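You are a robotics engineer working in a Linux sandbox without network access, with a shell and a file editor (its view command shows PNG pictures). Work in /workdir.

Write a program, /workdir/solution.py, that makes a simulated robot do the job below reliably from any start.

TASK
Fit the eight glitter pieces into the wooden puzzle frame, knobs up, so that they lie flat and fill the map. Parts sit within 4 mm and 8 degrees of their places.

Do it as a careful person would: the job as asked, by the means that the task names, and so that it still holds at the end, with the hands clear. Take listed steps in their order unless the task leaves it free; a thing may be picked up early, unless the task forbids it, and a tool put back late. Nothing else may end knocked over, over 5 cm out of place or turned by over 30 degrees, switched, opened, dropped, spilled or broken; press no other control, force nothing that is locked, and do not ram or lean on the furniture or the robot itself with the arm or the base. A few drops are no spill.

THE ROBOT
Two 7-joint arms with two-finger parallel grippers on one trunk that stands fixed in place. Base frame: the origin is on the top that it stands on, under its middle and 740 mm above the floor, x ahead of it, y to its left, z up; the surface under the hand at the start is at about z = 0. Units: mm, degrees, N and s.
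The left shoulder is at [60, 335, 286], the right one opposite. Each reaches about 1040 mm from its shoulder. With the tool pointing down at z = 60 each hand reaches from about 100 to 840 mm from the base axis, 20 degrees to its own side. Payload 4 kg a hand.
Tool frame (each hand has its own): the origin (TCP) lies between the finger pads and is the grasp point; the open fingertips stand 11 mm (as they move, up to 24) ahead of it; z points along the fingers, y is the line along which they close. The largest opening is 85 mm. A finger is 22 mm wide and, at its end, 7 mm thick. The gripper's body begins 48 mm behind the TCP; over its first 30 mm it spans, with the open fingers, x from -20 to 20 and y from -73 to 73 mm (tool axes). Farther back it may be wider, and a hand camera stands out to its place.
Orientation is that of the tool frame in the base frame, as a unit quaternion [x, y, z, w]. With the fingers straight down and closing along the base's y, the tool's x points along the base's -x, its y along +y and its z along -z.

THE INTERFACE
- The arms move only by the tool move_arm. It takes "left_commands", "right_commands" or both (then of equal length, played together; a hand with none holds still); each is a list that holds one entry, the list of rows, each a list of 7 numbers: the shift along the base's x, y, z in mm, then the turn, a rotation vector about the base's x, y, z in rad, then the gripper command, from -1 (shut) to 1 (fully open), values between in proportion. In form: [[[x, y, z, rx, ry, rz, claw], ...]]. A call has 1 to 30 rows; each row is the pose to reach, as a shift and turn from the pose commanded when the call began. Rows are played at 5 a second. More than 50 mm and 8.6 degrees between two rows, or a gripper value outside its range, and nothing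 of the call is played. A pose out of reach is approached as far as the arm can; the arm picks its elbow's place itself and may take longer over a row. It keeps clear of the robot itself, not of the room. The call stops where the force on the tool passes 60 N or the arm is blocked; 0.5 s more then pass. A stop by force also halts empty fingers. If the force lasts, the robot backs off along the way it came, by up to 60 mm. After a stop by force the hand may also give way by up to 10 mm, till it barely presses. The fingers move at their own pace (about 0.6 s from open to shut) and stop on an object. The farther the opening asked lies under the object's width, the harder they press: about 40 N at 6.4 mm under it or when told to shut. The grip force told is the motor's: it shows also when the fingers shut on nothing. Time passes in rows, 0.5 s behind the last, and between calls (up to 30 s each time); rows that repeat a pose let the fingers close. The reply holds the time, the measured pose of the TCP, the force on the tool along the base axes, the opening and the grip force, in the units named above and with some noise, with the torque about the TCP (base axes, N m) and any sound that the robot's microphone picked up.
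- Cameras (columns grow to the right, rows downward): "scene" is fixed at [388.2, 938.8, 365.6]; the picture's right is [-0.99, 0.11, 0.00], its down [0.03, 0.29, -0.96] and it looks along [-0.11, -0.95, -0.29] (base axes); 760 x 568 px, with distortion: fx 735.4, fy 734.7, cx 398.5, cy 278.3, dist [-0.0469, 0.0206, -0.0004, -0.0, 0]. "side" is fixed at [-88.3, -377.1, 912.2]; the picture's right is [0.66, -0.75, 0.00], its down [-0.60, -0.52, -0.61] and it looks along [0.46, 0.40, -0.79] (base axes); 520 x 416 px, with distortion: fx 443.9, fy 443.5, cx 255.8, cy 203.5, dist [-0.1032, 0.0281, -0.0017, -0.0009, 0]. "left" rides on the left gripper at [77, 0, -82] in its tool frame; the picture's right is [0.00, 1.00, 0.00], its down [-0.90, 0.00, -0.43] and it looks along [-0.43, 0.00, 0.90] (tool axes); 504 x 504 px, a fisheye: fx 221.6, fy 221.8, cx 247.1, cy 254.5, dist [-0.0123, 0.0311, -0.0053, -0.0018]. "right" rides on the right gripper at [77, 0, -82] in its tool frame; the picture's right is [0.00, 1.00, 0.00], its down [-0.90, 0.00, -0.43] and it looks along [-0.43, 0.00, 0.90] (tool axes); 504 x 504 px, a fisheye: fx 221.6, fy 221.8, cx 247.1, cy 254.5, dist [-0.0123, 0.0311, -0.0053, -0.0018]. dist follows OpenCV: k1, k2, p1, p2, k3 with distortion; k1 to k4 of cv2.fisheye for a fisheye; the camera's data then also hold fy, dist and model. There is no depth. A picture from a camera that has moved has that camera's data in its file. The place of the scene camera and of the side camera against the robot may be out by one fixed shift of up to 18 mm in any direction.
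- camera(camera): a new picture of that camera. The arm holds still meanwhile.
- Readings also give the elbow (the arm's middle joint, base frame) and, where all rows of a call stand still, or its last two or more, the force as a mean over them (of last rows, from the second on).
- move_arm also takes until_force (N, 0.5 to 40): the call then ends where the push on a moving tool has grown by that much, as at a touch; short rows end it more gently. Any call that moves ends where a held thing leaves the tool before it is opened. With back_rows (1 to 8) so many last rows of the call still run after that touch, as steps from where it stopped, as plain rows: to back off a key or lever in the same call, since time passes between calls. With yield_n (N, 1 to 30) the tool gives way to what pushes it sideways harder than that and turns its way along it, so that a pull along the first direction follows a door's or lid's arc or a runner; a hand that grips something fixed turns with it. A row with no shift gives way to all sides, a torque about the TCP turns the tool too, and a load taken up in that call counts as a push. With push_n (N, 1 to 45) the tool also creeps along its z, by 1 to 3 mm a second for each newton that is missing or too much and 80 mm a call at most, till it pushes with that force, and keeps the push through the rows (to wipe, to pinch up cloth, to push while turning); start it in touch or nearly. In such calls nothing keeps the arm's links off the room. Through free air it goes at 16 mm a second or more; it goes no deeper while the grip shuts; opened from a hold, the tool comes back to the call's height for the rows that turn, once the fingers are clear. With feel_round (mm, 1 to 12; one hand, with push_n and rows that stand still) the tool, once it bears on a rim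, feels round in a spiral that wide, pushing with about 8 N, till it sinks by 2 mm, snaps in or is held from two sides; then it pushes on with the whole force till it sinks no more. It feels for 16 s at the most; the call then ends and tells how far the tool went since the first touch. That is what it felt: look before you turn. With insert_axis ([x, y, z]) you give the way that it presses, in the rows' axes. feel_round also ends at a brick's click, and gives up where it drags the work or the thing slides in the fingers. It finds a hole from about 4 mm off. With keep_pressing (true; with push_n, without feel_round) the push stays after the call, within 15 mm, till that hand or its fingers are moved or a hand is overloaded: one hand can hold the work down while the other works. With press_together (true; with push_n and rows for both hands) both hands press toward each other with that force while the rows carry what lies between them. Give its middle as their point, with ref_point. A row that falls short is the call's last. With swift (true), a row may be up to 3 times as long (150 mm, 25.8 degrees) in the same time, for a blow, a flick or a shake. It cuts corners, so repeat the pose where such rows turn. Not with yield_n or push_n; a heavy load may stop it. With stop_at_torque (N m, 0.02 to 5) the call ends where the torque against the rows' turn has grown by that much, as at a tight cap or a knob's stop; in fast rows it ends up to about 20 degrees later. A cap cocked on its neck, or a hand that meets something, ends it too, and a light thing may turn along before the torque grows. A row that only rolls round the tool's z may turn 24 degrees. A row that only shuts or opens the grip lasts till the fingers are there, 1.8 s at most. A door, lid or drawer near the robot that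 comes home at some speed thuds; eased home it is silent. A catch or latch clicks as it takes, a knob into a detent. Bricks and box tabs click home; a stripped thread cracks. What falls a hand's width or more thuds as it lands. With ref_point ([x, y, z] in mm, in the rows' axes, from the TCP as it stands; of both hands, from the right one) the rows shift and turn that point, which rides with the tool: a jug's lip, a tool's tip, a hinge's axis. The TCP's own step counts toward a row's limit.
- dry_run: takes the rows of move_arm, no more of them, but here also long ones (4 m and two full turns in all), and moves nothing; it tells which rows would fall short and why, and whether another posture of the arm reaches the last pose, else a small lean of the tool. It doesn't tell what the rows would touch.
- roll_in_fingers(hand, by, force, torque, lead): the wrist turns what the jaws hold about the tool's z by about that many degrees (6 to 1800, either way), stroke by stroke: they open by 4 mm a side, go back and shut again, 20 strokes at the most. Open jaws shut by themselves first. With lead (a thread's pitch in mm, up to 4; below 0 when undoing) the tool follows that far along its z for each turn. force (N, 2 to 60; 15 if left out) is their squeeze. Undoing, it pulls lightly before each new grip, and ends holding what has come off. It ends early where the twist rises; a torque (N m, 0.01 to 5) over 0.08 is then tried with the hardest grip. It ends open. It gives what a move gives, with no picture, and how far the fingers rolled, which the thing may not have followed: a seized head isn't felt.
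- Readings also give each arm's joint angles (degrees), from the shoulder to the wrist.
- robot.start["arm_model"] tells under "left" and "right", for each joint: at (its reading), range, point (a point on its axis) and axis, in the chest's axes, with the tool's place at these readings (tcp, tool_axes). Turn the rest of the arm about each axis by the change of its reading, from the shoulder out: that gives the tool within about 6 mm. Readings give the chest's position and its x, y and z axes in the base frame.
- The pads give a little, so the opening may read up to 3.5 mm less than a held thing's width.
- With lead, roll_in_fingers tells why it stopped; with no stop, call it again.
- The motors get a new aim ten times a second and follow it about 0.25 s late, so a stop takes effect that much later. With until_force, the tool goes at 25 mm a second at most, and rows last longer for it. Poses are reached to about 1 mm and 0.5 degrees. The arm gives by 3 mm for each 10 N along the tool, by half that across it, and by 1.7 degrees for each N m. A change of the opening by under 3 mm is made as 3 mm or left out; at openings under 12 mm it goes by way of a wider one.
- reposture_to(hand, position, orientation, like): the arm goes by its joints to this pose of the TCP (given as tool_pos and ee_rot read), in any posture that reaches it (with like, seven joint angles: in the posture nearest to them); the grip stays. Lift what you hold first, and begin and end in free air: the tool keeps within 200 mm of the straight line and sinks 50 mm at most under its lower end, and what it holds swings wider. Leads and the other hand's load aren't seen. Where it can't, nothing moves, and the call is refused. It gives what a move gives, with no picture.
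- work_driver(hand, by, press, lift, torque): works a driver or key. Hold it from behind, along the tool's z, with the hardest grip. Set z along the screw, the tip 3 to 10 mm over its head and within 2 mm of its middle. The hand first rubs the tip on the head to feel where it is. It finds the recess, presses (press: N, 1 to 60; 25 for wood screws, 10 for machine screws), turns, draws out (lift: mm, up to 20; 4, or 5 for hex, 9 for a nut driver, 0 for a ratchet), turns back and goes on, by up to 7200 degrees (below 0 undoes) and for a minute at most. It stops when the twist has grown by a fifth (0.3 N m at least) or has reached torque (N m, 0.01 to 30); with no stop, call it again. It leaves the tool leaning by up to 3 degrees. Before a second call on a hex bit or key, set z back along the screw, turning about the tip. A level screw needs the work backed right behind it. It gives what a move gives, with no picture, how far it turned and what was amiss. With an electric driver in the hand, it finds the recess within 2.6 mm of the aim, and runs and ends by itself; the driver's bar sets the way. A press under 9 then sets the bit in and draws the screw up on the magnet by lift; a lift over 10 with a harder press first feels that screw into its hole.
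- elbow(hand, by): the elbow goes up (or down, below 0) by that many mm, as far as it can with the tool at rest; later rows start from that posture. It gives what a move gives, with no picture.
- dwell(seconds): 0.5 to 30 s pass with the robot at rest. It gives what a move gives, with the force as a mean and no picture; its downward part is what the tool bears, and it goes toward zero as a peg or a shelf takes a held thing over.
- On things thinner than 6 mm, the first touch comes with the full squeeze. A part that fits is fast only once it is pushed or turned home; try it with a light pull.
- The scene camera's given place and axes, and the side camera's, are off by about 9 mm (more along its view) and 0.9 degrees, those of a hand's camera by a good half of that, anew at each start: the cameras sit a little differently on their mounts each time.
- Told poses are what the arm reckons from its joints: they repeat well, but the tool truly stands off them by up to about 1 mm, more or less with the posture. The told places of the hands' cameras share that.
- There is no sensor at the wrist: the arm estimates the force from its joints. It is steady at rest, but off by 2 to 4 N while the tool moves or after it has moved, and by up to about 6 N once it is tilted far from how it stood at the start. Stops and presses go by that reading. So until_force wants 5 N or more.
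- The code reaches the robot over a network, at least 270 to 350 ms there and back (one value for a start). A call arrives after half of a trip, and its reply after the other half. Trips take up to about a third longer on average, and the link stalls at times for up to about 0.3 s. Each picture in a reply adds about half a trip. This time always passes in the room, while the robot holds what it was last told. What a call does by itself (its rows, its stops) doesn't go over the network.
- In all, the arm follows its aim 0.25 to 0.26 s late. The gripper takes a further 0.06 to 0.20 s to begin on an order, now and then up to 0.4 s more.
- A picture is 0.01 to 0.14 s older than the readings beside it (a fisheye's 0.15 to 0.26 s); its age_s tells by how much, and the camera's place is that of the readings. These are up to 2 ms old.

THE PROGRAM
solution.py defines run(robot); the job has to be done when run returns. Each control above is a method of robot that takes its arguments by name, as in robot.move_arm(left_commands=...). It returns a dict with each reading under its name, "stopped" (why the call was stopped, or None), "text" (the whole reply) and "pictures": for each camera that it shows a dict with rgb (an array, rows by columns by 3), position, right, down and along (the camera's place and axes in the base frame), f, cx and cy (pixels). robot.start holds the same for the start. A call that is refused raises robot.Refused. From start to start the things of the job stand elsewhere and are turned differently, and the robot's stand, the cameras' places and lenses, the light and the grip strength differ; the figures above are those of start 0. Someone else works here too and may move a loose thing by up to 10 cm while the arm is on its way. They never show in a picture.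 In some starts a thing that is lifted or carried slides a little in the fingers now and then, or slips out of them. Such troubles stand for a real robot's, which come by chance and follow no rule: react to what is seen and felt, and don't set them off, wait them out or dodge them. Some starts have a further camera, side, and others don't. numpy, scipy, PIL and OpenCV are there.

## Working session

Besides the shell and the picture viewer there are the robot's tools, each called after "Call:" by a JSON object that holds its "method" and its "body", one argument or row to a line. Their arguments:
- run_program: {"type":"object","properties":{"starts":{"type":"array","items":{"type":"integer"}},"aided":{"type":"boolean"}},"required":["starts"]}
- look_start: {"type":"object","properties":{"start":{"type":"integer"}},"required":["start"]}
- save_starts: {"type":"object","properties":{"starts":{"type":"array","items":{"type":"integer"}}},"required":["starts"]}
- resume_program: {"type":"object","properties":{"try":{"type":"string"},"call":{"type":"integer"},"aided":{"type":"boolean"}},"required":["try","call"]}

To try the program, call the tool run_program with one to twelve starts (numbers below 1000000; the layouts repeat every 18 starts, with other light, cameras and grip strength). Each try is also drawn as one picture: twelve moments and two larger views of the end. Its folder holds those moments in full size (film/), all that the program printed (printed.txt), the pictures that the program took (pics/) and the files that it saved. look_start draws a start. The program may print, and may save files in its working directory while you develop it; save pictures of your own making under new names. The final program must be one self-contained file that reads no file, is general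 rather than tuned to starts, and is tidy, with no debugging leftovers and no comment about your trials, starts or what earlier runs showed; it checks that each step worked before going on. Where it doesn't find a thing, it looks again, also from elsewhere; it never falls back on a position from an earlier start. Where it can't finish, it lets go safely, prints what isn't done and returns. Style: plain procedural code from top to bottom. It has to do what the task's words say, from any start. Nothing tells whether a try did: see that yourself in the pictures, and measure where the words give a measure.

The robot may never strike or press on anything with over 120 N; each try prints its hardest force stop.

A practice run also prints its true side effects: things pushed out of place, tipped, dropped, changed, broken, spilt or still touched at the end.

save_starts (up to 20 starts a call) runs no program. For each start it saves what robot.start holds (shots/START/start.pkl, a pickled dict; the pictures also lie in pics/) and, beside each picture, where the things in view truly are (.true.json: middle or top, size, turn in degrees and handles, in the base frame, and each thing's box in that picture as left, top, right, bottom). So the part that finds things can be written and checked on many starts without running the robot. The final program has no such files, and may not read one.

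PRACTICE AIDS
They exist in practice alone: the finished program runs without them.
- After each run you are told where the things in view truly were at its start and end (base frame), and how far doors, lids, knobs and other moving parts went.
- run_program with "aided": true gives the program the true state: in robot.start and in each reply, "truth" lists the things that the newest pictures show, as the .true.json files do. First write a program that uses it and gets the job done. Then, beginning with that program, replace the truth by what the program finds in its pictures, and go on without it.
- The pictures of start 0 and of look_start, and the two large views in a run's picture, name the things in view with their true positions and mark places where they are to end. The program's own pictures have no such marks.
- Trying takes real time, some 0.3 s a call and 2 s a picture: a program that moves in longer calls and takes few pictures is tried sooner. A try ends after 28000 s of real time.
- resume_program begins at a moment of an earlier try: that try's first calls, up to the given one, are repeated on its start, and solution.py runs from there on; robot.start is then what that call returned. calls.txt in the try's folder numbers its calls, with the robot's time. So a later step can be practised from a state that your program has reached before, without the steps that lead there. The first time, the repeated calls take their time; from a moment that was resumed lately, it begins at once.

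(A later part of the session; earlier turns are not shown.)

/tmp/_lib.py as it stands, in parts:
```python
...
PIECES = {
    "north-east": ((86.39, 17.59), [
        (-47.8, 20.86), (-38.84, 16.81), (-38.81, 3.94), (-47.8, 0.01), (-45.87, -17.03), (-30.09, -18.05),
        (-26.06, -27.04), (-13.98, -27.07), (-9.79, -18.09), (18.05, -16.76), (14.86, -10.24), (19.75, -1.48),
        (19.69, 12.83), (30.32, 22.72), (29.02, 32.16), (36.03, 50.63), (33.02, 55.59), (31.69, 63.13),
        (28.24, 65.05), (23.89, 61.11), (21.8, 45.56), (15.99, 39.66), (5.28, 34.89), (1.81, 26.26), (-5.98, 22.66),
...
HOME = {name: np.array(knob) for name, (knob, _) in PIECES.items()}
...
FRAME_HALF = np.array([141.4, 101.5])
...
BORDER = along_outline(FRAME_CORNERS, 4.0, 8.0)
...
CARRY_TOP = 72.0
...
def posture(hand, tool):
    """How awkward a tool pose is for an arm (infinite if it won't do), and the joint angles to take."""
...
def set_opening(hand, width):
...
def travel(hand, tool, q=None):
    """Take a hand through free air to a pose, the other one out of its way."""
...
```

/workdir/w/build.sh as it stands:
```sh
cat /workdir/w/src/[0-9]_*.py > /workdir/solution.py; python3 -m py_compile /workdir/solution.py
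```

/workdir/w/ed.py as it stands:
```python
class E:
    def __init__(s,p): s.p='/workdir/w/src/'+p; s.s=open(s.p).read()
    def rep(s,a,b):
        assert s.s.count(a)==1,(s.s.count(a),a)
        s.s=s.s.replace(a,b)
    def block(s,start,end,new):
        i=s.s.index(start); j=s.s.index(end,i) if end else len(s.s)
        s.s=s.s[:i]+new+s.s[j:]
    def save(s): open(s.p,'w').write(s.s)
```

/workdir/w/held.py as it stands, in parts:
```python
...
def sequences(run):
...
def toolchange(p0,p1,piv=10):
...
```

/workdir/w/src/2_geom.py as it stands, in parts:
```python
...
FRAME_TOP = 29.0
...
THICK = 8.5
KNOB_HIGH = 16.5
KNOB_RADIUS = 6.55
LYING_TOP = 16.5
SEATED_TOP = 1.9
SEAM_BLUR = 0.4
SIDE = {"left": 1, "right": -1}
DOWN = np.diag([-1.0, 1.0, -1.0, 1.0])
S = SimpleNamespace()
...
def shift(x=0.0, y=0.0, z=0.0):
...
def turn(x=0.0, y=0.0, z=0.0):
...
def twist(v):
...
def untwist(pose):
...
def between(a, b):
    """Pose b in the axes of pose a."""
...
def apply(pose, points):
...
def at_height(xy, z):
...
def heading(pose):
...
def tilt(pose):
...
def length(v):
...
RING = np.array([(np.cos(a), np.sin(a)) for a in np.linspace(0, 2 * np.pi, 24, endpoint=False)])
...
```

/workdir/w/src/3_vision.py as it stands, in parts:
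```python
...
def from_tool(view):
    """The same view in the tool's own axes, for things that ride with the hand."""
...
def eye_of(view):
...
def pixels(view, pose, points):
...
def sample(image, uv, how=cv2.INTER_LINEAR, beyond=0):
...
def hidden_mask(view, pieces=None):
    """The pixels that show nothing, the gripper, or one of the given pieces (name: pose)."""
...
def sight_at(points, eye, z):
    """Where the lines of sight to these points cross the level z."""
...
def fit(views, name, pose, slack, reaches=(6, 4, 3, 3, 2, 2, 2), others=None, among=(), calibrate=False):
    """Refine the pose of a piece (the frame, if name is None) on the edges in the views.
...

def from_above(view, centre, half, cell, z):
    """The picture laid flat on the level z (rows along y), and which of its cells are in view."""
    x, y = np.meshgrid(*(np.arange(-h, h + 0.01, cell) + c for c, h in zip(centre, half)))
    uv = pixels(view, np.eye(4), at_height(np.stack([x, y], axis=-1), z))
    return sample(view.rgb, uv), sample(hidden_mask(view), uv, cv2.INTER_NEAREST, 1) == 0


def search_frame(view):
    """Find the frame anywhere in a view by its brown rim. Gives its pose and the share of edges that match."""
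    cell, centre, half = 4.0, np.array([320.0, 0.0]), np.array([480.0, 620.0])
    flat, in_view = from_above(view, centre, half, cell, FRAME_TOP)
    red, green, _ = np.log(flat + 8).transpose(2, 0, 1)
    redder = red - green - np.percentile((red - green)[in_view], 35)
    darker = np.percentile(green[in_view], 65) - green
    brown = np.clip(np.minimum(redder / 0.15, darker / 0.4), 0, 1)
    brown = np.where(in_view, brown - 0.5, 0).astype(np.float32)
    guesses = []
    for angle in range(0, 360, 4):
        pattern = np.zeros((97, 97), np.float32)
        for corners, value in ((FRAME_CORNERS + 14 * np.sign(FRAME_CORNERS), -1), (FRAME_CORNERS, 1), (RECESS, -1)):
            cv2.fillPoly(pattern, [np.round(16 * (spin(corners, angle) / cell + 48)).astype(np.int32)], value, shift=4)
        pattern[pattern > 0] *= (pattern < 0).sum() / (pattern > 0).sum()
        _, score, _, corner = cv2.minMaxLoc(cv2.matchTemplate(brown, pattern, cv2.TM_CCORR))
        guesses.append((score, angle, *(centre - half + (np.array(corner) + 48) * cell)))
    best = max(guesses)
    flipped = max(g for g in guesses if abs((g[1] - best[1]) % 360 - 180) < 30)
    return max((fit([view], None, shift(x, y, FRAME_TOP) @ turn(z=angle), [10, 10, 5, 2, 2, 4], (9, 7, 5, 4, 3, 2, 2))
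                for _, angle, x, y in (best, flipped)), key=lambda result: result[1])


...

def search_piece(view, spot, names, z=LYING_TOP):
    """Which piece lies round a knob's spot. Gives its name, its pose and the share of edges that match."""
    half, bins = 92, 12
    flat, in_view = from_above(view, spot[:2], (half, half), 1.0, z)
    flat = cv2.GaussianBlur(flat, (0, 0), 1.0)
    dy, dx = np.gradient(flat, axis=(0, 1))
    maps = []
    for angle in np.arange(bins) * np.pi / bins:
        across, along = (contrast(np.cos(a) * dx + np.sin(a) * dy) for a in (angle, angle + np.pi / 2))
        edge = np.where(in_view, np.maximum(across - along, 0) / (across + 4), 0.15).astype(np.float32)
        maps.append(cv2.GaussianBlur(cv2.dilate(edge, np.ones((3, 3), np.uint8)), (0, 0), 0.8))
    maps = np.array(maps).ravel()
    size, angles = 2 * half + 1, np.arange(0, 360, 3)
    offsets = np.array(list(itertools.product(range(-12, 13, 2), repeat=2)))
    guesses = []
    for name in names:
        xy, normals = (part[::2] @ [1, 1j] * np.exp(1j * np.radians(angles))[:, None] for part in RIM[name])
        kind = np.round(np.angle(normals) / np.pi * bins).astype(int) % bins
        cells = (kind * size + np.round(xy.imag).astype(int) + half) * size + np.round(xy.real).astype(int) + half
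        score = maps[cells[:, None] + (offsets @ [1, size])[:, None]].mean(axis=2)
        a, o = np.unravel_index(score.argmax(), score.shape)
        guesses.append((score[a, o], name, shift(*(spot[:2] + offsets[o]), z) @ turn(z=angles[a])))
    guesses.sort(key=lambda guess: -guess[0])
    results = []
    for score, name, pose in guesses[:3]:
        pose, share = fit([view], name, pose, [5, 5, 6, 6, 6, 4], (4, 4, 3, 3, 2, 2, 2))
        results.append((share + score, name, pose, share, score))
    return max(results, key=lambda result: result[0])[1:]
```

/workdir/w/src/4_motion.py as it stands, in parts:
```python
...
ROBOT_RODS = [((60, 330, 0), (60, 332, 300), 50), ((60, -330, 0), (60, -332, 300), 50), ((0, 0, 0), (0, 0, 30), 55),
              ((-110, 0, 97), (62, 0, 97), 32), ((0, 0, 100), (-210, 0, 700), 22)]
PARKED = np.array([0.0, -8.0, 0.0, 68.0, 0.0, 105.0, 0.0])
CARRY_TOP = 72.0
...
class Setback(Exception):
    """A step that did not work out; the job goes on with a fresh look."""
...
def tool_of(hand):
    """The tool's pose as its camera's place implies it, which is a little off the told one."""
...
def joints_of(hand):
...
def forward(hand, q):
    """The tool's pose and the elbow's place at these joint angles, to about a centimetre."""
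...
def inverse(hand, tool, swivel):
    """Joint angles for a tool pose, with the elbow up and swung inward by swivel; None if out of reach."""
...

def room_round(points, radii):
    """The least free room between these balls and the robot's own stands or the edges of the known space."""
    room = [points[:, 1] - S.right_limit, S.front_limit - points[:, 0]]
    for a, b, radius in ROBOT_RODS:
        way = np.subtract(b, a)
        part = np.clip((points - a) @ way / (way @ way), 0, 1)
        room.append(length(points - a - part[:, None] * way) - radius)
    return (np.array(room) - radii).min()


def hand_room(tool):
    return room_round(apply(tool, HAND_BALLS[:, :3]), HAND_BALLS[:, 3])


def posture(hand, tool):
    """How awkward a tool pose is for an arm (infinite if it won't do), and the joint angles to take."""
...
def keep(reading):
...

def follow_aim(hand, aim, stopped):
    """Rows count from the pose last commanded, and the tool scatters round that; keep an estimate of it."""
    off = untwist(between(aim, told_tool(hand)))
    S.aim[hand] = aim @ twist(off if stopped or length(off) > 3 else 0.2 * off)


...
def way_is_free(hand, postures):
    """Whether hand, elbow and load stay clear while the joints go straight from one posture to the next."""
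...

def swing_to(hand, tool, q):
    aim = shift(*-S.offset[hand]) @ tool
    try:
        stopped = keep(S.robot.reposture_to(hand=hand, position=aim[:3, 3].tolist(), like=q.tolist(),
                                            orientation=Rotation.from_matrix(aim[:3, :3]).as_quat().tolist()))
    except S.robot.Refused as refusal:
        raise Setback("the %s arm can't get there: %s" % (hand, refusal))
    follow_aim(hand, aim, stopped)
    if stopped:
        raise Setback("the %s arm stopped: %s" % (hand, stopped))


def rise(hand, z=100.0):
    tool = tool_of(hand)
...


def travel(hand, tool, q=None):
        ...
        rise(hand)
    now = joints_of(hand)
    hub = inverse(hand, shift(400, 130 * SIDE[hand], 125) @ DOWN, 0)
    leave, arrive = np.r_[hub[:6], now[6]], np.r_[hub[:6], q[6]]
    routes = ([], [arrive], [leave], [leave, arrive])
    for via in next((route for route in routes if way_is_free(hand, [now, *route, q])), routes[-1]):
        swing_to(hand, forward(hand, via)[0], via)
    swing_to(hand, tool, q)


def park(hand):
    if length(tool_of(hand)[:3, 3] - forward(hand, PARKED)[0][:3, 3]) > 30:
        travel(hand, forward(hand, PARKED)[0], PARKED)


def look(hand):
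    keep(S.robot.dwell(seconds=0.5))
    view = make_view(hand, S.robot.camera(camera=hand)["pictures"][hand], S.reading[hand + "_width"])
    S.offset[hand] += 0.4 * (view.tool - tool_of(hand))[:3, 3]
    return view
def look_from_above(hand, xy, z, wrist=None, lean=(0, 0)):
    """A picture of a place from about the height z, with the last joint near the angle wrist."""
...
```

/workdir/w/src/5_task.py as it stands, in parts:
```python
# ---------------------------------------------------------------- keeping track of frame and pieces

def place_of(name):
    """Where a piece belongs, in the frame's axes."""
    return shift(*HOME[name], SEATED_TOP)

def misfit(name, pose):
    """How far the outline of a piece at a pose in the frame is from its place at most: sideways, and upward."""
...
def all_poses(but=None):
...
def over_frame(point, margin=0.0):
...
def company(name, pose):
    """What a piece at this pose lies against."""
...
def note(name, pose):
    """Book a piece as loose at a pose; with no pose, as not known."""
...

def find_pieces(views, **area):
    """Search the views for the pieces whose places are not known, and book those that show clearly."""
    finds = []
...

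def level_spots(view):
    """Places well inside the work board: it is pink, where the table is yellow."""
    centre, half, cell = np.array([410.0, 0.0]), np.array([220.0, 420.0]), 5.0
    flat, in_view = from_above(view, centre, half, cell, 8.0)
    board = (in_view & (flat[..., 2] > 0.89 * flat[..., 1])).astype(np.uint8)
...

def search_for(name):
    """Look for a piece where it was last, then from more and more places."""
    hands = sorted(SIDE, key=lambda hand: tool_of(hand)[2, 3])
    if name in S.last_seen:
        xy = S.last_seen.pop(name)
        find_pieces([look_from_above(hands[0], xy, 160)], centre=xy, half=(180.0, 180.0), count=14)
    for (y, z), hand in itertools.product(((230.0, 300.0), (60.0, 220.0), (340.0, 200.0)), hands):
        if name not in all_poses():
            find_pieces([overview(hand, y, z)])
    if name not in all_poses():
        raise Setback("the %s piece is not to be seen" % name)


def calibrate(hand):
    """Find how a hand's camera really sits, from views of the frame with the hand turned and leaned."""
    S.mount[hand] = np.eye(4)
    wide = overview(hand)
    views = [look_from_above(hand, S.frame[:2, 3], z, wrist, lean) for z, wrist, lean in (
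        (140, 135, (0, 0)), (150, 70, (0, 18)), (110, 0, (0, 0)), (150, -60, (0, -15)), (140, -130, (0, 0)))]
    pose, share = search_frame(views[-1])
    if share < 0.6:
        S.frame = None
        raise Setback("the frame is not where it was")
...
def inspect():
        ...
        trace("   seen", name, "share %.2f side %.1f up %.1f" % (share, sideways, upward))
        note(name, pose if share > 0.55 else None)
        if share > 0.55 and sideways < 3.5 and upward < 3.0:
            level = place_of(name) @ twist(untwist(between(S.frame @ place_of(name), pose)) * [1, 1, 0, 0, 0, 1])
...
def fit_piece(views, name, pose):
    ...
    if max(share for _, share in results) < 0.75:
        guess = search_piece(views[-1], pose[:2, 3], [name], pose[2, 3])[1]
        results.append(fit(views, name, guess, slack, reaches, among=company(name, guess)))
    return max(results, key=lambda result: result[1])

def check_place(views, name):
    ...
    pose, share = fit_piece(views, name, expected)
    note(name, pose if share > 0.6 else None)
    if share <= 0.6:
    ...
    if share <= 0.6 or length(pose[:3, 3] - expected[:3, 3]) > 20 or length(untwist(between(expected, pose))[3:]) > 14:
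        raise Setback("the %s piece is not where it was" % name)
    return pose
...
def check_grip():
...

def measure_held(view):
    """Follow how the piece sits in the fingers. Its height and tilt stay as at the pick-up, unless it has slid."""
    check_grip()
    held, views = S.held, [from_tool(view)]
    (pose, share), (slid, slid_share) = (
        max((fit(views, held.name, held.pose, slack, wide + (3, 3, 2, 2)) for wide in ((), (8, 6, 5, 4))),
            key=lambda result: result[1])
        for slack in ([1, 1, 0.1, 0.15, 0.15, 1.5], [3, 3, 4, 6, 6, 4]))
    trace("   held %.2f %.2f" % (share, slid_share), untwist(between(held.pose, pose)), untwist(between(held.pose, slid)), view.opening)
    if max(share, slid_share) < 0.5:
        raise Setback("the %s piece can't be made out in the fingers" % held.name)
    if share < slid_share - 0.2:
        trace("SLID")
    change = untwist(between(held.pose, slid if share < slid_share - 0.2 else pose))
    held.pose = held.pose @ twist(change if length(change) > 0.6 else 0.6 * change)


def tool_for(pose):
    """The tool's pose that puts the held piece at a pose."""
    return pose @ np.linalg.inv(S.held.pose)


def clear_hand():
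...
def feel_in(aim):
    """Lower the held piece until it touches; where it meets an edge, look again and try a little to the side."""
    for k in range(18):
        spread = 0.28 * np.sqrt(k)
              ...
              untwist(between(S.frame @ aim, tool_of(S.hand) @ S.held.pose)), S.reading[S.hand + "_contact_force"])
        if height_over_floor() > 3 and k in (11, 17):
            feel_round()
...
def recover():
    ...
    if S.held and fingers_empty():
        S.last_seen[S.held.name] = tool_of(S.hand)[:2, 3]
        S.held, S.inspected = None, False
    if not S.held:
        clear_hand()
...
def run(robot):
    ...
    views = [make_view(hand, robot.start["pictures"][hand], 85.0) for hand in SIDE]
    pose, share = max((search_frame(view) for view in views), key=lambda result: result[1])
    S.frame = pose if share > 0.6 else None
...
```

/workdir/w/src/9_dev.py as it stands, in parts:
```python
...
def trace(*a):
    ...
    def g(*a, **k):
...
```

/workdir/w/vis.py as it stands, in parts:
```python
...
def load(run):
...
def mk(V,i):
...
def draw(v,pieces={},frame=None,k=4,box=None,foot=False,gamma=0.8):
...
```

```bash
cd /workdir/w && python3 - <<'EOF'
from ed import E
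e=E('2_geom.py')
e.rep("KNOB_RADIUS = 6.55\n","KNOB_RADIUS = 6.55\nKNOB_SPOT = 13.0\n")
e.save()

e=E('3_vision.py')
e.block("def from_above(","def search_frame",'''def from_above(view, plane, half, cell):
    """The picture laid flat on the xy plane of a pose (rows along y), and which of its cells are in view."""
    x, y = np.meshgrid(*(np.arange(-h, h + 0.01, cell) for h in half))
    uv = pixels(view, plane, at_height(np.stack([x, y], axis=-1), 0.0))
    return sample(view.rgb, uv), sample(hidden_mask(view), uv, cv2.INTER_NEAREST, 1) == 0


def best_match(results):
    return max(results, key=lambda result: result[1])


''')
e.rep("flat, in_view = from_above(view, centre, half, cell, FRAME_TOP)","flat, in_view = from_above(view, shift(*centre, FRAME_TOP), half, cell)")
e.rep("    for angle in range(0, 360, 4):\n","    for angle in heading(S.frame) + np.arange(-60, 61, 4) if S.seated else range(0, 360, 4):\n")
e.block("    flipped = max(g for g","def search_piece",'''    flipped = max((g for g in guesses if abs((g[1] - best[1]) % 360 - 180) < 30), default=best)
    poses = [shift(x, y, FRAME_TOP) @ turn(z=angle) for _, angle, x, y in (best, flipped)]
    return best_match(fit([view], None, pose, [10, 10, 5, 2, 2, 4], (9, 7, 5, 4, 3, 2, 2),
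                          {name: pose @ seat for name, seat in S.seated.items()}) for pose in poses)


def knobs_in(view, centre, half, count):
    """The small spots that are yellower than all round them, the clearest first, as points level with centre."""
    cell = 2.0
    flat, in_view = from_above(view, shift(*centre), half, cell)
    green, blue = flat[..., 1], flat[..., 2]
    yellow = np.where(in_view, (green - blue) / (green + blue + 40), 0).astype(np.float32)
    yellow = cv2.GaussianBlur(yellow, (0, 0), 1.3)
    around = np.sort([np.roll(yellow, np.round(way * 7.5).astype(int), axis=(0, 1)) for way in RING[::2]], axis=0)
    lead = (yellow - around[-3]) * in_view
    peaks = (lead == cv2.dilate(lead, np.ones((15, 15), np.uint8))) & (lead > 0.025)
    cells = sorted(zip(*np.nonzero(peaks)), key=lambda peak: -lead[peak])[:count]
    return [np.add(centre, [cell * column - half[0], cell * row - half[1], 0]) for row, column in cells]


def shows_knob(view, pose):
    knob = apply(pose, [0, 0, KNOB_SPOT])
    return any(length(spot - knob) < 8 for spot in knobs_in(view, knob, (24, 24), 1))


''')
e.block("def search_piece","    flat = cv2.GaussianBlur(flat, (0, 0), 1.0)",'''def search_piece(view, plane, names):
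    """Which piece lies in the xy plane of a pose, its knob near the origin. Gives name, pose and how well it matches."""
    half, bins = 92, 12
    flat, in_view = from_above(view, plane, (half, half), 1.0)
''')
e.block("        guesses.append((score[a, o], name,",None,'''        guesses.append((score[a, o], name, plane @ shift(*offsets[o]) @ turn(z=angles[a])))
    results = []
    for score, name, pose in sorted(guesses, key=lambda guess: -guess[0])[:3]:
        pose, share = fit([view], name, pose, [5, 5, 6, 6, 6, 4], (4, 4, 3, 3, 2, 2, 2))
        results.append((name, pose, share + score))
    return max(results, key=lambda result: result[2])


''')
e.save()

e=E('4_motion.py')
e.rep("PARKED = np.array","UPPER_ARMS = [((60, y, 286), (0, y, 700), 68) for y in (-330, 330)]\nPARKED = np.array")
e.rep("def room_round(points, radii):","def room_round(points, radii, rods=ROBOT_RODS):")
e.rep("for a, b, radius in ROBOT_RODS:","for a, b, radius in rods:")
e.rep("HAND_BALLS[:, 3])\n\n\ndef posture","HAND_BALLS[:, 3], ROBOT_RODS + UPPER_ARMS)\n\n\ndef posture")
e.rep('''    follow_aim(hand, aim, stopped)
    return stopped
''','''    follow_aim(hand, aim, stopped)
    return stopped or ("it fell short" if length((tool_of(hand) - goal)[:3, 3]) > 6 else None)
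''')
e.block("def swing_to(","def rise(",'''def swing_to(hand, tool, q):
    aim = shift(*-S.offset[hand]) @ tool
    stopped = keep(S.robot.reposture_to(hand=hand, position=aim[:3, 3].tolist(), like=q.tolist(),
                                        orientation=Rotation.from_matrix(aim[:3, :3]).as_quat().tolist()))
    follow_aim(hand, aim, stopped)
    if stopped:
        raise Setback("the %s arm stopped: %s" % (hand, stopped))


''')
e.block("    now = joints_of(hand)\n    hub =","def park(",'''    hub = inverse(hand, shift(400, 130 * SIDE[hand], 125) @ DOWN, 0)
    leave, arrive = np.r_[hub[:6], joints_of(hand)[6]], np.r_[hub[:6], q[6]]
    routes = ([], [arrive], [leave], [leave, arrive])
    for route in routes:
        if route is routes[-1] or way_is_free(hand, [joints_of(hand), *route, q]):
            try:
                for via in route:
                    swing_to(hand, forward(hand, via)[0], via)
                swing_to(hand, tool, q)
                return
            except S.robot.Refused:
                trace("REFUSED", len(route), tool[:3, 3])
                continue
    raise Setback("the %s arm finds no way to a pose" % hand)


''')
e.save()

e=E('5_task.py')
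e.block("def find_pieces(","def level_spots",'''def resting_planes(eye, spot, leaning):
    """The planes in which a piece may lie whose knob shows at a spot: on the board or the frame, or else leaning."""
    near_frame = over_frame(spot, 50)
    heights = [LYING_TOP] + near_frame * [FRAME_TOP + 5]
    leans = [(0, 0)]
    if leaning:
        heights = [LYING_TOP + 7] + near_frame * [FRAME_TOP + 12]
        leans = [*(13 * RING[::4]), *(25 * RING[::2])]
    return [shift(*sight_at(spot[None], eye, z + KNOB_SPOT)[0], z + KNOB_SPOT) @ turn(*lean) @ shift(z=-KNOB_SPOT)
            for z in heights for lean in leans]


def find_pieces(views, centre=(330, 0), half=(390, 720), count=20, leaning=False):
    """Search the views for the pieces whose places are not known, and book those that show clearly."""
    missing = [name for name in PIECES if name not in all_poses()]
    finds = []
    for view in views:
        eye = eye_of(view)[:3, 3]
        level = LYING_TOP + KNOB_SPOT
        known = [sight_at(apply(pose, [[0, 0, KNOB_SPOT]]), eye, level)[0] for pose in all_poses().values()]
        spots = [spot for spot in knobs_in(view, (*centre, level), half, count + len(known))
                 if length(spot - eye) < 600 and all(length(spot[:2] - knob) > 12 for knob in known)]
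        for spot in spots[:count]:
            for plane in resting_planes(eye, spot, leaning):
                name, pose, match = search_piece(view, plane, missing)
                if match > 1.25 - 0.04 * S.turns[name]:
                    finds.append((match - length(spot - eye) / 3000, name, pose))
    for match, name, pose in sorted(finds, key=lambda find: -find[0]):
        if name not in all_poses() and all(length((pose - other)[:3, 3]) > 15 for other in all_poses().values()):
            trace("found", name, round(match, 2), pose[:3, 3], round(tilt(pose)), leaning)
            note(name, pose)


def find_near(view, name, xy):
    """Search a view for a piece round a place; it may have fallen on to something."""
    for leaning, count in ((False, 10), (True, 3)):
        if name not in all_poses():
            find_pieces([view], xy, (170, 170), count, leaning)


''')
e.rep("flat, in_view = from_above(view, centre, half, cell, 8.0)","flat, in_view = from_above(view, shift(*centre, LYING_TOP - THICK), half, cell)")
e.block("def search_for(","def calibrate(",'''def search_for(name):
    """Look for a piece where it was last, then from more and more places."""
    if name in S.last_seen:
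        xy = S.last_seen[name]
        for wrist in (None, -100 if joints_of(S.hand)[6] > 0 else 100):
            if name not in all_poses():
                find_near(look_from_above(S.hand, xy, 170, wrist), name, xy)
    for hand in sorted(SIDE, key=lambda hand: hand != S.hand):
        for x, y, wrist in LOOKOUTS:
            if name not in all_poses():
                xy = (x, y * SIDE[hand])
                view = look_from_above(hand, xy, 200, wrist if S.turns[name] % 2 else wrist - 140)
                find_pieces([view])
                if S.turns[name] > 1:
                    find_near(view, name, xy)
    if name not in all_poses():
        raise Setback("the %s piece is not to be seen" % name)


''')
e.rep("    pose, share = search_frame(views[-1])\n    if share < 0.6:\n        S.frame = None","    pose, share = best_match(search_frame(view) for view in views[::2])\n    if share < 0.6:\n        S.frame = None")
e.rep('''        pose, share = search_frame(views[-1])
        pose, share = fit(views,''','''        pose, _ = best_match(search_frame(view) for view in views)
        pose, share = fit(views,''')
e.rep('''        note(name, pose if share > 0.55 else None)
        if share > 0.55 and sideways''','''        there = share > 0.55 and any(shows_knob(view, pose) for view in views)
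        note(name, pose if there else None)
        if there and sideways''')
e.rep('''        guess = search_piece(views[-1], pose[:2, 3], [name], pose[2, 3])[1]
''','''        guess = search_piece(views[-1], shift(*pose[:3, 3]), [name])[1]
''')
e.rep('''among=company(name, guess)))
    return max(results, key=lambda result: result[1])''','''among=company(name, guess)))
    return best_match(results)''')
e.block("    note(name, pose if share > 0.6 else None)","        raise Setback(\"the %s piece is not where",'''    note(name, pose if share > 0.6 and any(shows_knob(view, pose) for view in views) else None)
    off = untwist(between(expected, pose))
    if name not in S.loose or length(off[:3]) > 20 or length(off[3:]) > 14:
        find_near(views[-1], name, expected[:2, 3])
''')
e.block("def measure_held(","def tool_for(",'''def measure_held(view):
    """Follow how the piece sits in the fingers.

    One picture hardly tells a shift toward the camera from a shift downward. A piece that slides goes down and turns,
    so a large shift counts as downward and a small one as sideways.
    """
    check_grip()
    held, views = S.held, [from_tool(view)]
    guess, _ = best_match(fit(views, held.name, held.pose @ shift(z=-drop) @ turn(z=angle), [0.06, 0.06, 4, 0.15, 0.15, 4],
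                              (5, 4, 3, 2, 2)) for drop in (0, 3, 6, 9) for angle in (0, -4, 4))
    drop = -between(held.pose, guess)[2, 3]
    pose, share = fit(views, held.name, guess if drop > 1.3 else guess @ shift(z=drop), [1, 1, 0.1, 0.2, 0.2, 1.5], (3, 3, 2, 2))
    change = untwist(between(held.pose, pose))
    trace("   held %.2f drop %.1f" % (share, drop), change, view.opening)
    if drop > 1.3:
        trace("SLID")
    if share < 0.5:
        raise Setback("the %s piece can't be made out in the fingers" % held.name)
    held.pose = held.pose @ twist(change if length(change) > 0.6 else 0.6 * change)


''')
e.rep("for k in range(18):","for k in range(15):")
e.rep("k in (11, 17)","k in (8, 14)")
e.rep('''        S.last_seen[S.held.name] = tool_of(S.hand)[:2, 3]
        S.held, S.inspected = None, False
''','''        name, pose = S.held.name, tool_of(S.hand) @ S.held.pose
        S.last_seen[name] = pose[:2, 3]
        if misfit(name, between(S.frame, pose))[0] < 5:
            note(name, S.frame @ place_of(name))
        S.held, S.inspected = None, S.inspected and not over_frame(pose[:2, 3], 80)
''')
e.rep('''    pose, share = max((search_frame(view) for view in views), key=lambda result: result[1])''','''    pose, share = best_match(search_frame(view) for view in views)''')
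e.rep("# ---------------------------------------------------------------- keeping track of frame and pieces\n","# ---------------------------------------------------------------- keeping track of frame and pieces\n\nLOOKOUTS = [(150, 150, 0), (330, 60, 70), (520, 150, 135), (500, 430, 135), (250, 480, 70)]\n\n")
e.save()
EOF
sh build.sh; cat > t29.py <<'EOF'
# offline check of measure_held and shows_knob
from held import *
from types import SimpleNamespace as NS
g['trace']=lambda *a:None
g['check_grip']=lambda:None
rows=[]; miss=0; n=0; fp=0; nf=0
for run in sorted(glob.glob('/workdir/runs/010_*')):
    run=run.split('/')[-1]
    for s in sequences(run):
        if not s['touch']: continue
        S.held=NS(name=s['name'],pose=s['pose']); V=s['V']
        try:
            for i in s['ids'][:3]: measure_held(mk(V,i))
        except Setback as e: print(run,e); continue
        j=s['ids'][2]
        nxt=V[j]['held'][1]
        c=toolchange(s['pose'],S.held.pose); old=toolchange(s['pose'],nxt)
        if c[2]>1 or old[2]>1 or abs(s['touch'][0])>1.5: print(run[4:],s['name'],c,'old z %.1f'%old[2],s['touch'][:3],'new h %.1f'%(s['touch'][0]+old[2]-c[2]))
    V=load(run)
    for i,d in enumerate(V):
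        if ('inspect' in d['by'] or '<list' in d['by']) and i>12 and V[i-1]['by']==d['by']:
            vs=[mk(V,i-1),mk(V,i)]
            for name in PIECES:
                P=d['frame']@place_of(name); k=any(shows_knob(v,P) for v in vs)
                if name in d['inside']: n+=1; miss+=not k
                elif name not in d['loose'] or not over_frame(d['loose'][name][:2,3]): nf+=1; fp+=k
print('knob missed',miss,'of',n,' false',fp,'of',nf)
EOF
time python3 t29.py
```

```text
start18 lakes [-0.48 -0.65 -0.15  0.   -0.39  0.26] old z -0.0 [6.79, -0.7] new h 6.9
start18 gulf [ 0.18 -0.32 -0.06 -0.35 -0.09 -0.25] old z -0.0 [-1.94] new h -1.9Traceback (most recent call last):
  File "/workdir/w/t29.py", line 26, in <module>
    elif name not in d['loose'] or not over_frame(d['loose'][name][:2,3]): nf+=1; fp+=k
                                       ~~~~~~~~~~^^^^^^^^^^^^^^^^^^^^^^^^
  File "/tmp/_lib.py", line 685, in over_frame
    return bool(np.all(np.abs(apply(np.linalg.inv(S.frame), [*point[:2], FRAME_TOP])[:2]) < FRAME_HALF + margin))
                                                  ^^^^^^^
AttributeError: 'types.SimpleNamespace' object has no attribute 'frame'

real	0m7.910s
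user	0m7.846s
sys	0m0.228s
```

```bash
cd /workdir/w && sed -i "s/            vs=\[mk(V,i-1),mk(V,i)\]/            vs=[mk(V,i-1),mk(V,i)]; S.frame=d['frame']/" t29.py; time python3 t29.py
```

```text
start18 lakes [-0.48 -0.65 -0.15  0.   -0.39  0.26] old z -0.0 [6.79, -0.7] new h 6.9
start18 gulf [ 0.18 -0.32 -0.06 -0.35 -0.09 -0.25] old z -0.0 [-1.94] new h -1.9
start19 northern plains [-0.7   0.15 -0.1   0.1  -1.03 -0.39] old z -0.0 [-1.53] new h -1.5
010_start20 the lakes piece can't be made out in the fingers
start20 gulf [-0.22  0.18 -0.04  0.09 -0.15 -0.04] old z 0.0 [5.74, 6.07, 0.45] new h 5.8
start20 northern plains [-1.1   0.39  4.6  -0.13 -0.16  0.14] old z 6.7 [-1.79] new h 0.3
start20 north-west [ 0.98  0.17  0.07 -0.06 -0.18 -3.78] old z 0.0 [2.59] new h 2.5
start21 northern plains [-0.09  0.45  3.34 -0.08 -0.49  3.59] old z 2.0 [0.79] new h -0.5
start21 southern plains [ 0.1  -0.06  0.01 -0.    0.03  0.06] old z -0.0 [8.19, -0.4] new h 8.2
start22 north-east [-0.52  0.18 -0.16  0.04 -0.02 -0.21] old z -0.0 [-1.67] new h -1.5
start22 northern plains [ 0.1   0.32 -0.05 -0.05 -0.02 -0.16] old z -0.0 [-1.75] new h -1.7
start22 south-west [ 0.06  0.05 -0.03 -0.04 -0.01  0.25] old z -0.0 [8.8, 8.8, 8.6] new h 8.8
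start23 gulf [-0.26 -0.15 -0.06 -0.01 -0.1   0.23] old z -0.0 [7.09, 5.18, -0.2] new h 7.1
start23 northern plains [ 0.26  0.32 -0.01 -0.04 -0.39 -0.28] old z 0.0 [8.64, -0.46] new h 8.7
start23 southern plains [-0.08  0.1   0.03  0.05  0.22 -0.19] old z 0.0 [8.6, 9.1, 8.69] new h 8.6
start23 north-west [ 0.11  0.59 -0.05 -0.15 -0.19 -0.65] old z -0.1 [2.02] new h 2.0
start24 south-east [ 0.12  0.37  2.65 -0.02 -0.16  3.74] old z 0.1 [2.5] new h -0.0
start24 lakes [ 0.17  0.11  0.   -0.05 -0.06  0.02] old z -0.0 [8.17, 7.87, 8.27] new h 8.1
start24 south-west [0.05 0.24 4.84 0.07 0.55 5.47] old z 0.1 [12.96, 12.54, 12.55] new h 8.2
start25 lakes [ 0.07  1.36  8.88 -0.34 -0.11  7.71] old z 7.7 [5.61, 5.53, 5.62] new h 4.4
start26 lakes [ 0.14  0.13  0.01  0.05 -0.18 -0.03] old z 0.0 [1.76] new h 1.8
start27 gulf [-0.29 -0.16 -0.03  0.28 -0.35 -0.09] old z -0.0 [7.92, 7.82, -0.78] new h 7.9
start27 northern plains [-0.34 -0.05 -0.06  0.05 -0.32 -0.01] old z -0.0 [-1.99] new h -2.0
start27 north-west [-0.17  0.38  6.85 -0.3  -0.3  -5.59] old z 7.3 [0.91] new h 1.4
start28 gulf [-0.51 -0.11  1.47  0.31 -0.09 -0.24] old z 1.5 [6.18, 6.48, 6.18] new h 6.2
knob missed 1 of 383  false 20 of 393
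real	1m14.011s
user	1m12.629s
sys	0m1.344s
```

```bash
cd /workdir/w && cat > t30.py <<'EOF'
from held import *
def lead_at(view,pose):
    cell=2.0; knob=apply(pose,[0,0,KNOB_SPOT])
    flat,in_view=from_above(view,shift(*knob),(24,24),cell)
    green, blue = flat[..., 1], flat[..., 2]
    yellow = cv2.GaussianBlur(np.where(in_view, (green - blue) / (green + blue + 40), 0).astype(np.float32), (0, 0), 1.3)
    around = np.sort([np.roll(yellow, np.round(way * 7.5).astype(int), axis=(0, 1)) for way in RING[::2]], axis=0)
    return ((yellow - around[-3]) * in_view)[9:16,9:16].max()
T=[];F=[];K=[]
for run in sorted(glob.glob('/workdir/runs/010_*')):
    run=run.split('/')[-1]; V=load(run)
    for i,d in enumerate(V):
        if ('inspect' in d['by'] or '<list' in d['by']) and i>12 and V[i-1]['by']==d['by']:
            vs=[mk(V,i-1),mk(V,i)]; S.frame=d['frame']
            for name in PIECES:
                P=d['frame']@place_of(name); k=max(lead_at(v,P) for v in vs)
                if name in d['inside']: 
                    T.append(k)
                    if k<0.06: print('low',run,i,name,k)
                elif name not in d['loose'] or not over_frame(d['loose'][name][:2,3]): F.append(k)
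        if d['held'] and d['by'].startswith('pick_up') and d['held'][0] in V[i-1]['loose']:
            K.append([lead_at(mk(V,j),V[i-1]['loose'][d['held'][0]]) for j in (i-2,i-1)])
print(np.percentile(T,[0,1,5,50,100]),np.percentile(F,[50,90,95,99,100]),np.percentile(K,[0,1,5,50,100],axis=0).T)
s=[s for s in sequences('010_start20') if s['name']=='lakes'][1]
V=s['V']; save('a',np.hstack([draw(from_tool(mk(V,i)),{'lakes':s['pose']@shift(z=-9)},k=3,box=(150,220,350,420)) for i in s['ids'][:3]]))
EOF
python3 t30.py
```

```text
[0.09 0.19 0.25 0.36 0.5 ] [0.01 0.03 0.04 0.05 0.06] [[-0.01  0.04  0.06  0.36  0.51]
 [ 0.14  0.2   0.26  0.4   0.5 ]]
```

View /tmp/a.png

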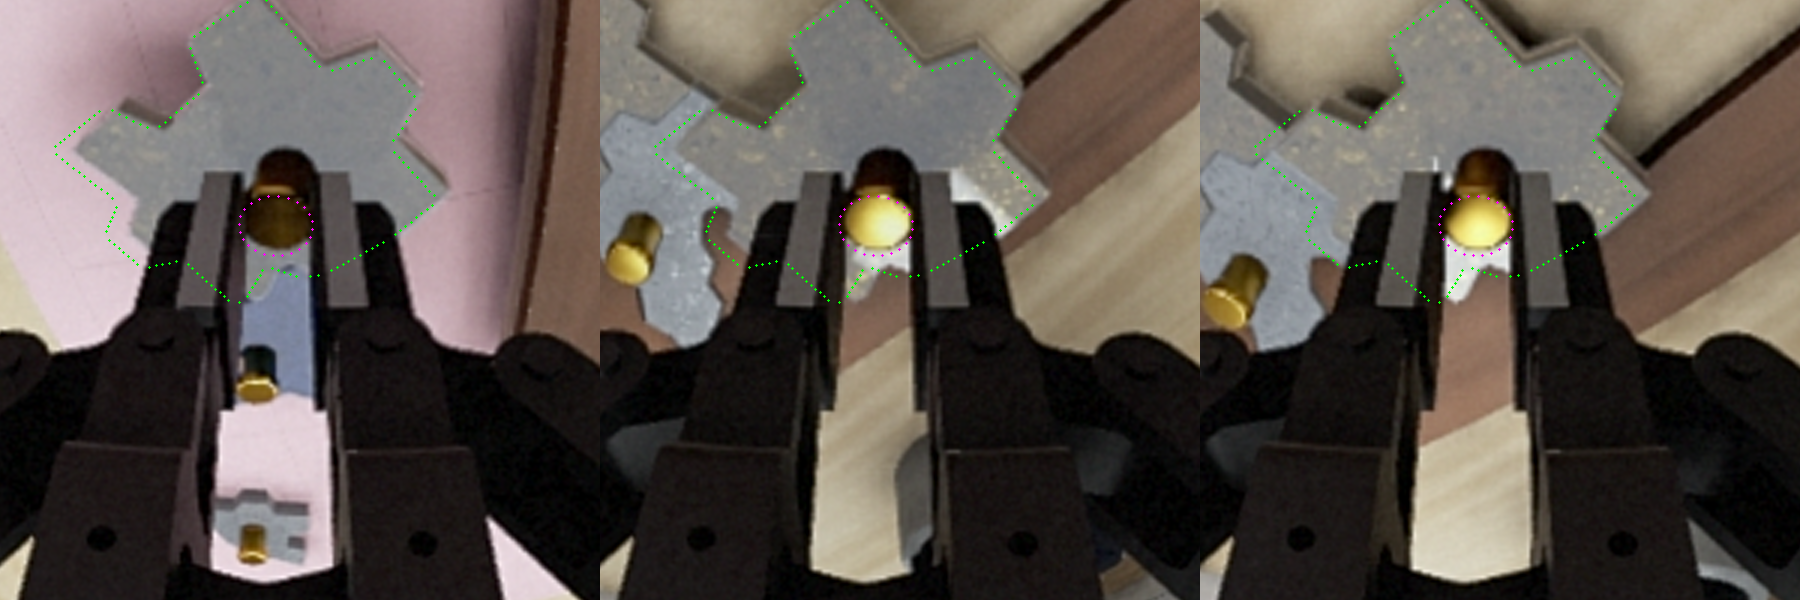

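```bash
cd /workdir/w && python3 - <<'EOF'
from ed import E
e=E('3_vision.py')
e.rep("def knobs_in(view, centre, half, count):","def knobs_in(view, centre, half, count, least=0.025):")
e.rep("(lead > 0.025)","(lead > least)")
e.rep("knobs_in(view, knob, (24, 24), 1))","knobs_in(view, knob, (24, 24), 1, 0.07))")
e.save()
e=E('5_task.py')
e.rep("    note(name, pose if share > 0.6 and any(shows_knob(view, pose) for view in views) else None)","    note(name, pose if share > 0.6 else None)")
e.block("    guess, _ = best_match(fit(views, held.name","    change = untwist(between(held.pose, pose))",'''    starts = [held.pose @ shift(z=-drop) @ turn(z=angle) for drop in (0, 3, 6, 9, 12) for angle in (0, -4, 4, -8, 8)]
    guess, _ = best_match(fit(views, held.name, start, [0.06, 0.06, 4, 0.15, 0.15, 4], (5, 4, 3, 2, 2)) for start in starts)
    _, _, lift, _, _, angle = untwist(between(held.pose, guess))
    if -lift < (0.3 if abs(angle) > 1.5 else 1.3):
        guess = guess @ shift(z=-lift)
    pose, share = fit(views, held.name, guess, [1, 1, 0.1, 0.2, 0.2, 1.5], (3, 3, 2, 2))
''')
e.rep('''drop %.1f" % (share, drop), change, view.opening)
    if drop > 1.3:''','''drop %.1f" % (share, -lift), change, view.opening)
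    if change[2] < -0.3:''')
e.save()
EOF
sed -i '/^    V=load(run)/,/^print/d' t29.py; python3 t29.py | grep -v "old z -\?0.[01] .* new h [5-9]"
cat > src/8_exp.py <<'EOF'


# ---- experiment: let pieces fall at awkward places once each
_put_in = put_in
_rng = np.random.default_rng()
_dropped = set()
def put_in():
    name, hand = S.held.name, S.hand
    k = list(PIECES).index(name)
    if name in _dropped:
        return _put_in()
    _dropped.add(name)
    for _ in range(200):
        kind = ["edge", "edge", "knob", "place", "edge", "knob", "any", "place"][k]
        if kind == "edge":
            p = BORDER[0][_rng.integers(len(BORDER[0]))] + _rng.uniform(-12, 12, 2)
        elif kind == "knob":
            p = HOME[list(S.seated)[_rng.integers(len(S.seated))]] + _rng.uniform(-22, 22, 2)
        elif kind == "place":
            p = HOME[name] + _rng.uniform(-2, 2, 2)
        else:
            p = _rng.uniform(-1, 1, 2) * FRAME_HALF
        pose = S.frame @ shift(*p, CARRY_TOP - FRAME_TOP + (0 if kind == "place" else 15)) @ turn(z=0 if kind == "place" else _rng.uniform(-40, 40))
        if posture(hand, tool_for(pose))[0] < 4:
            break
    travel(hand, tool_for(pose))
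    trace("EXP drop", name, kind, p, pose[:3, 3])
    set_opening(hand, 30); S.robot.dwell(seconds=1); set_opening(hand, 0)
    raise Setback("dropped on purpose")
EOF
sh build.sh
```

```text
start18 gulf [ 0.19 -0.32 -0.06 -0.36 -0.08 -0.26] old z -0.0 [-1.94] new h -1.9
start19 northern plains [-0.69  0.16 -0.08  0.1  -0.77 -0.3 ] old z -0.0 [-1.53] new h -1.5
010_start20 the lakes piece can't be made out in the fingers
start20 northern plains [-1.11  0.39  4.61 -0.12 -0.13  0.14] old z 6.7 [-1.79] new h 0.3
start20 north-west [ 0.38  0.26  1.34  0.03 -0.41 -4.15] old z 0.0 [2.59] new h 1.3
start21 northern plains [-0.08  0.43  3.35 -0.09 -0.5   3.63] old z 2.0 [0.79] new h -0.5
start22 north-east [-0.52  0.18 -0.16  0.04 -0.02 -0.21] old z -0.0 [-1.67] new h -1.5
start22 northern plains [ 0.1   0.32 -0.05 -0.05 -0.02 -0.16] old z -0.0 [-1.75] new h -1.7
start23 north-west [ 0.12  0.61 -0.05 -0.17 -0.19 -0.68] old z -0.1 [2.02] new h 2.0
start24 south-east [ 0.12  0.36  2.65 -0.03 -0.16  3.73] old z 0.1 [2.5] new h -0.0
start25 lakes [ 0.07  1.36  8.87 -0.35 -0.11  7.73] old z 7.7 [5.61, 5.53, 5.62] new h 4.4
start26 lakes [ 0.14  0.13  0.01  0.05 -0.18 -0.03] old z 0.0 [1.76] new h 1.8
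start27 south-east [ 0.07  0.02  1.19 -0.02 -0.11  2.55] old z 0.1 [1.31] new h 0.2
start27 northern plains [-0.34  0.   -0.06  0.04 -0.29 -0.06] old z -0.0 [-1.99] new h -2.0
start27 north-west [-0.18  0.36  6.85 -0.3  -0.29 -5.58] old z 7.3 [0.91] new h 1.4
start28 gulf [-0.51 -0.11  1.47  0.31 -0.09 -0.24] old z 1.5 [6.18, 6.48, 6.18] new h 6.2
```

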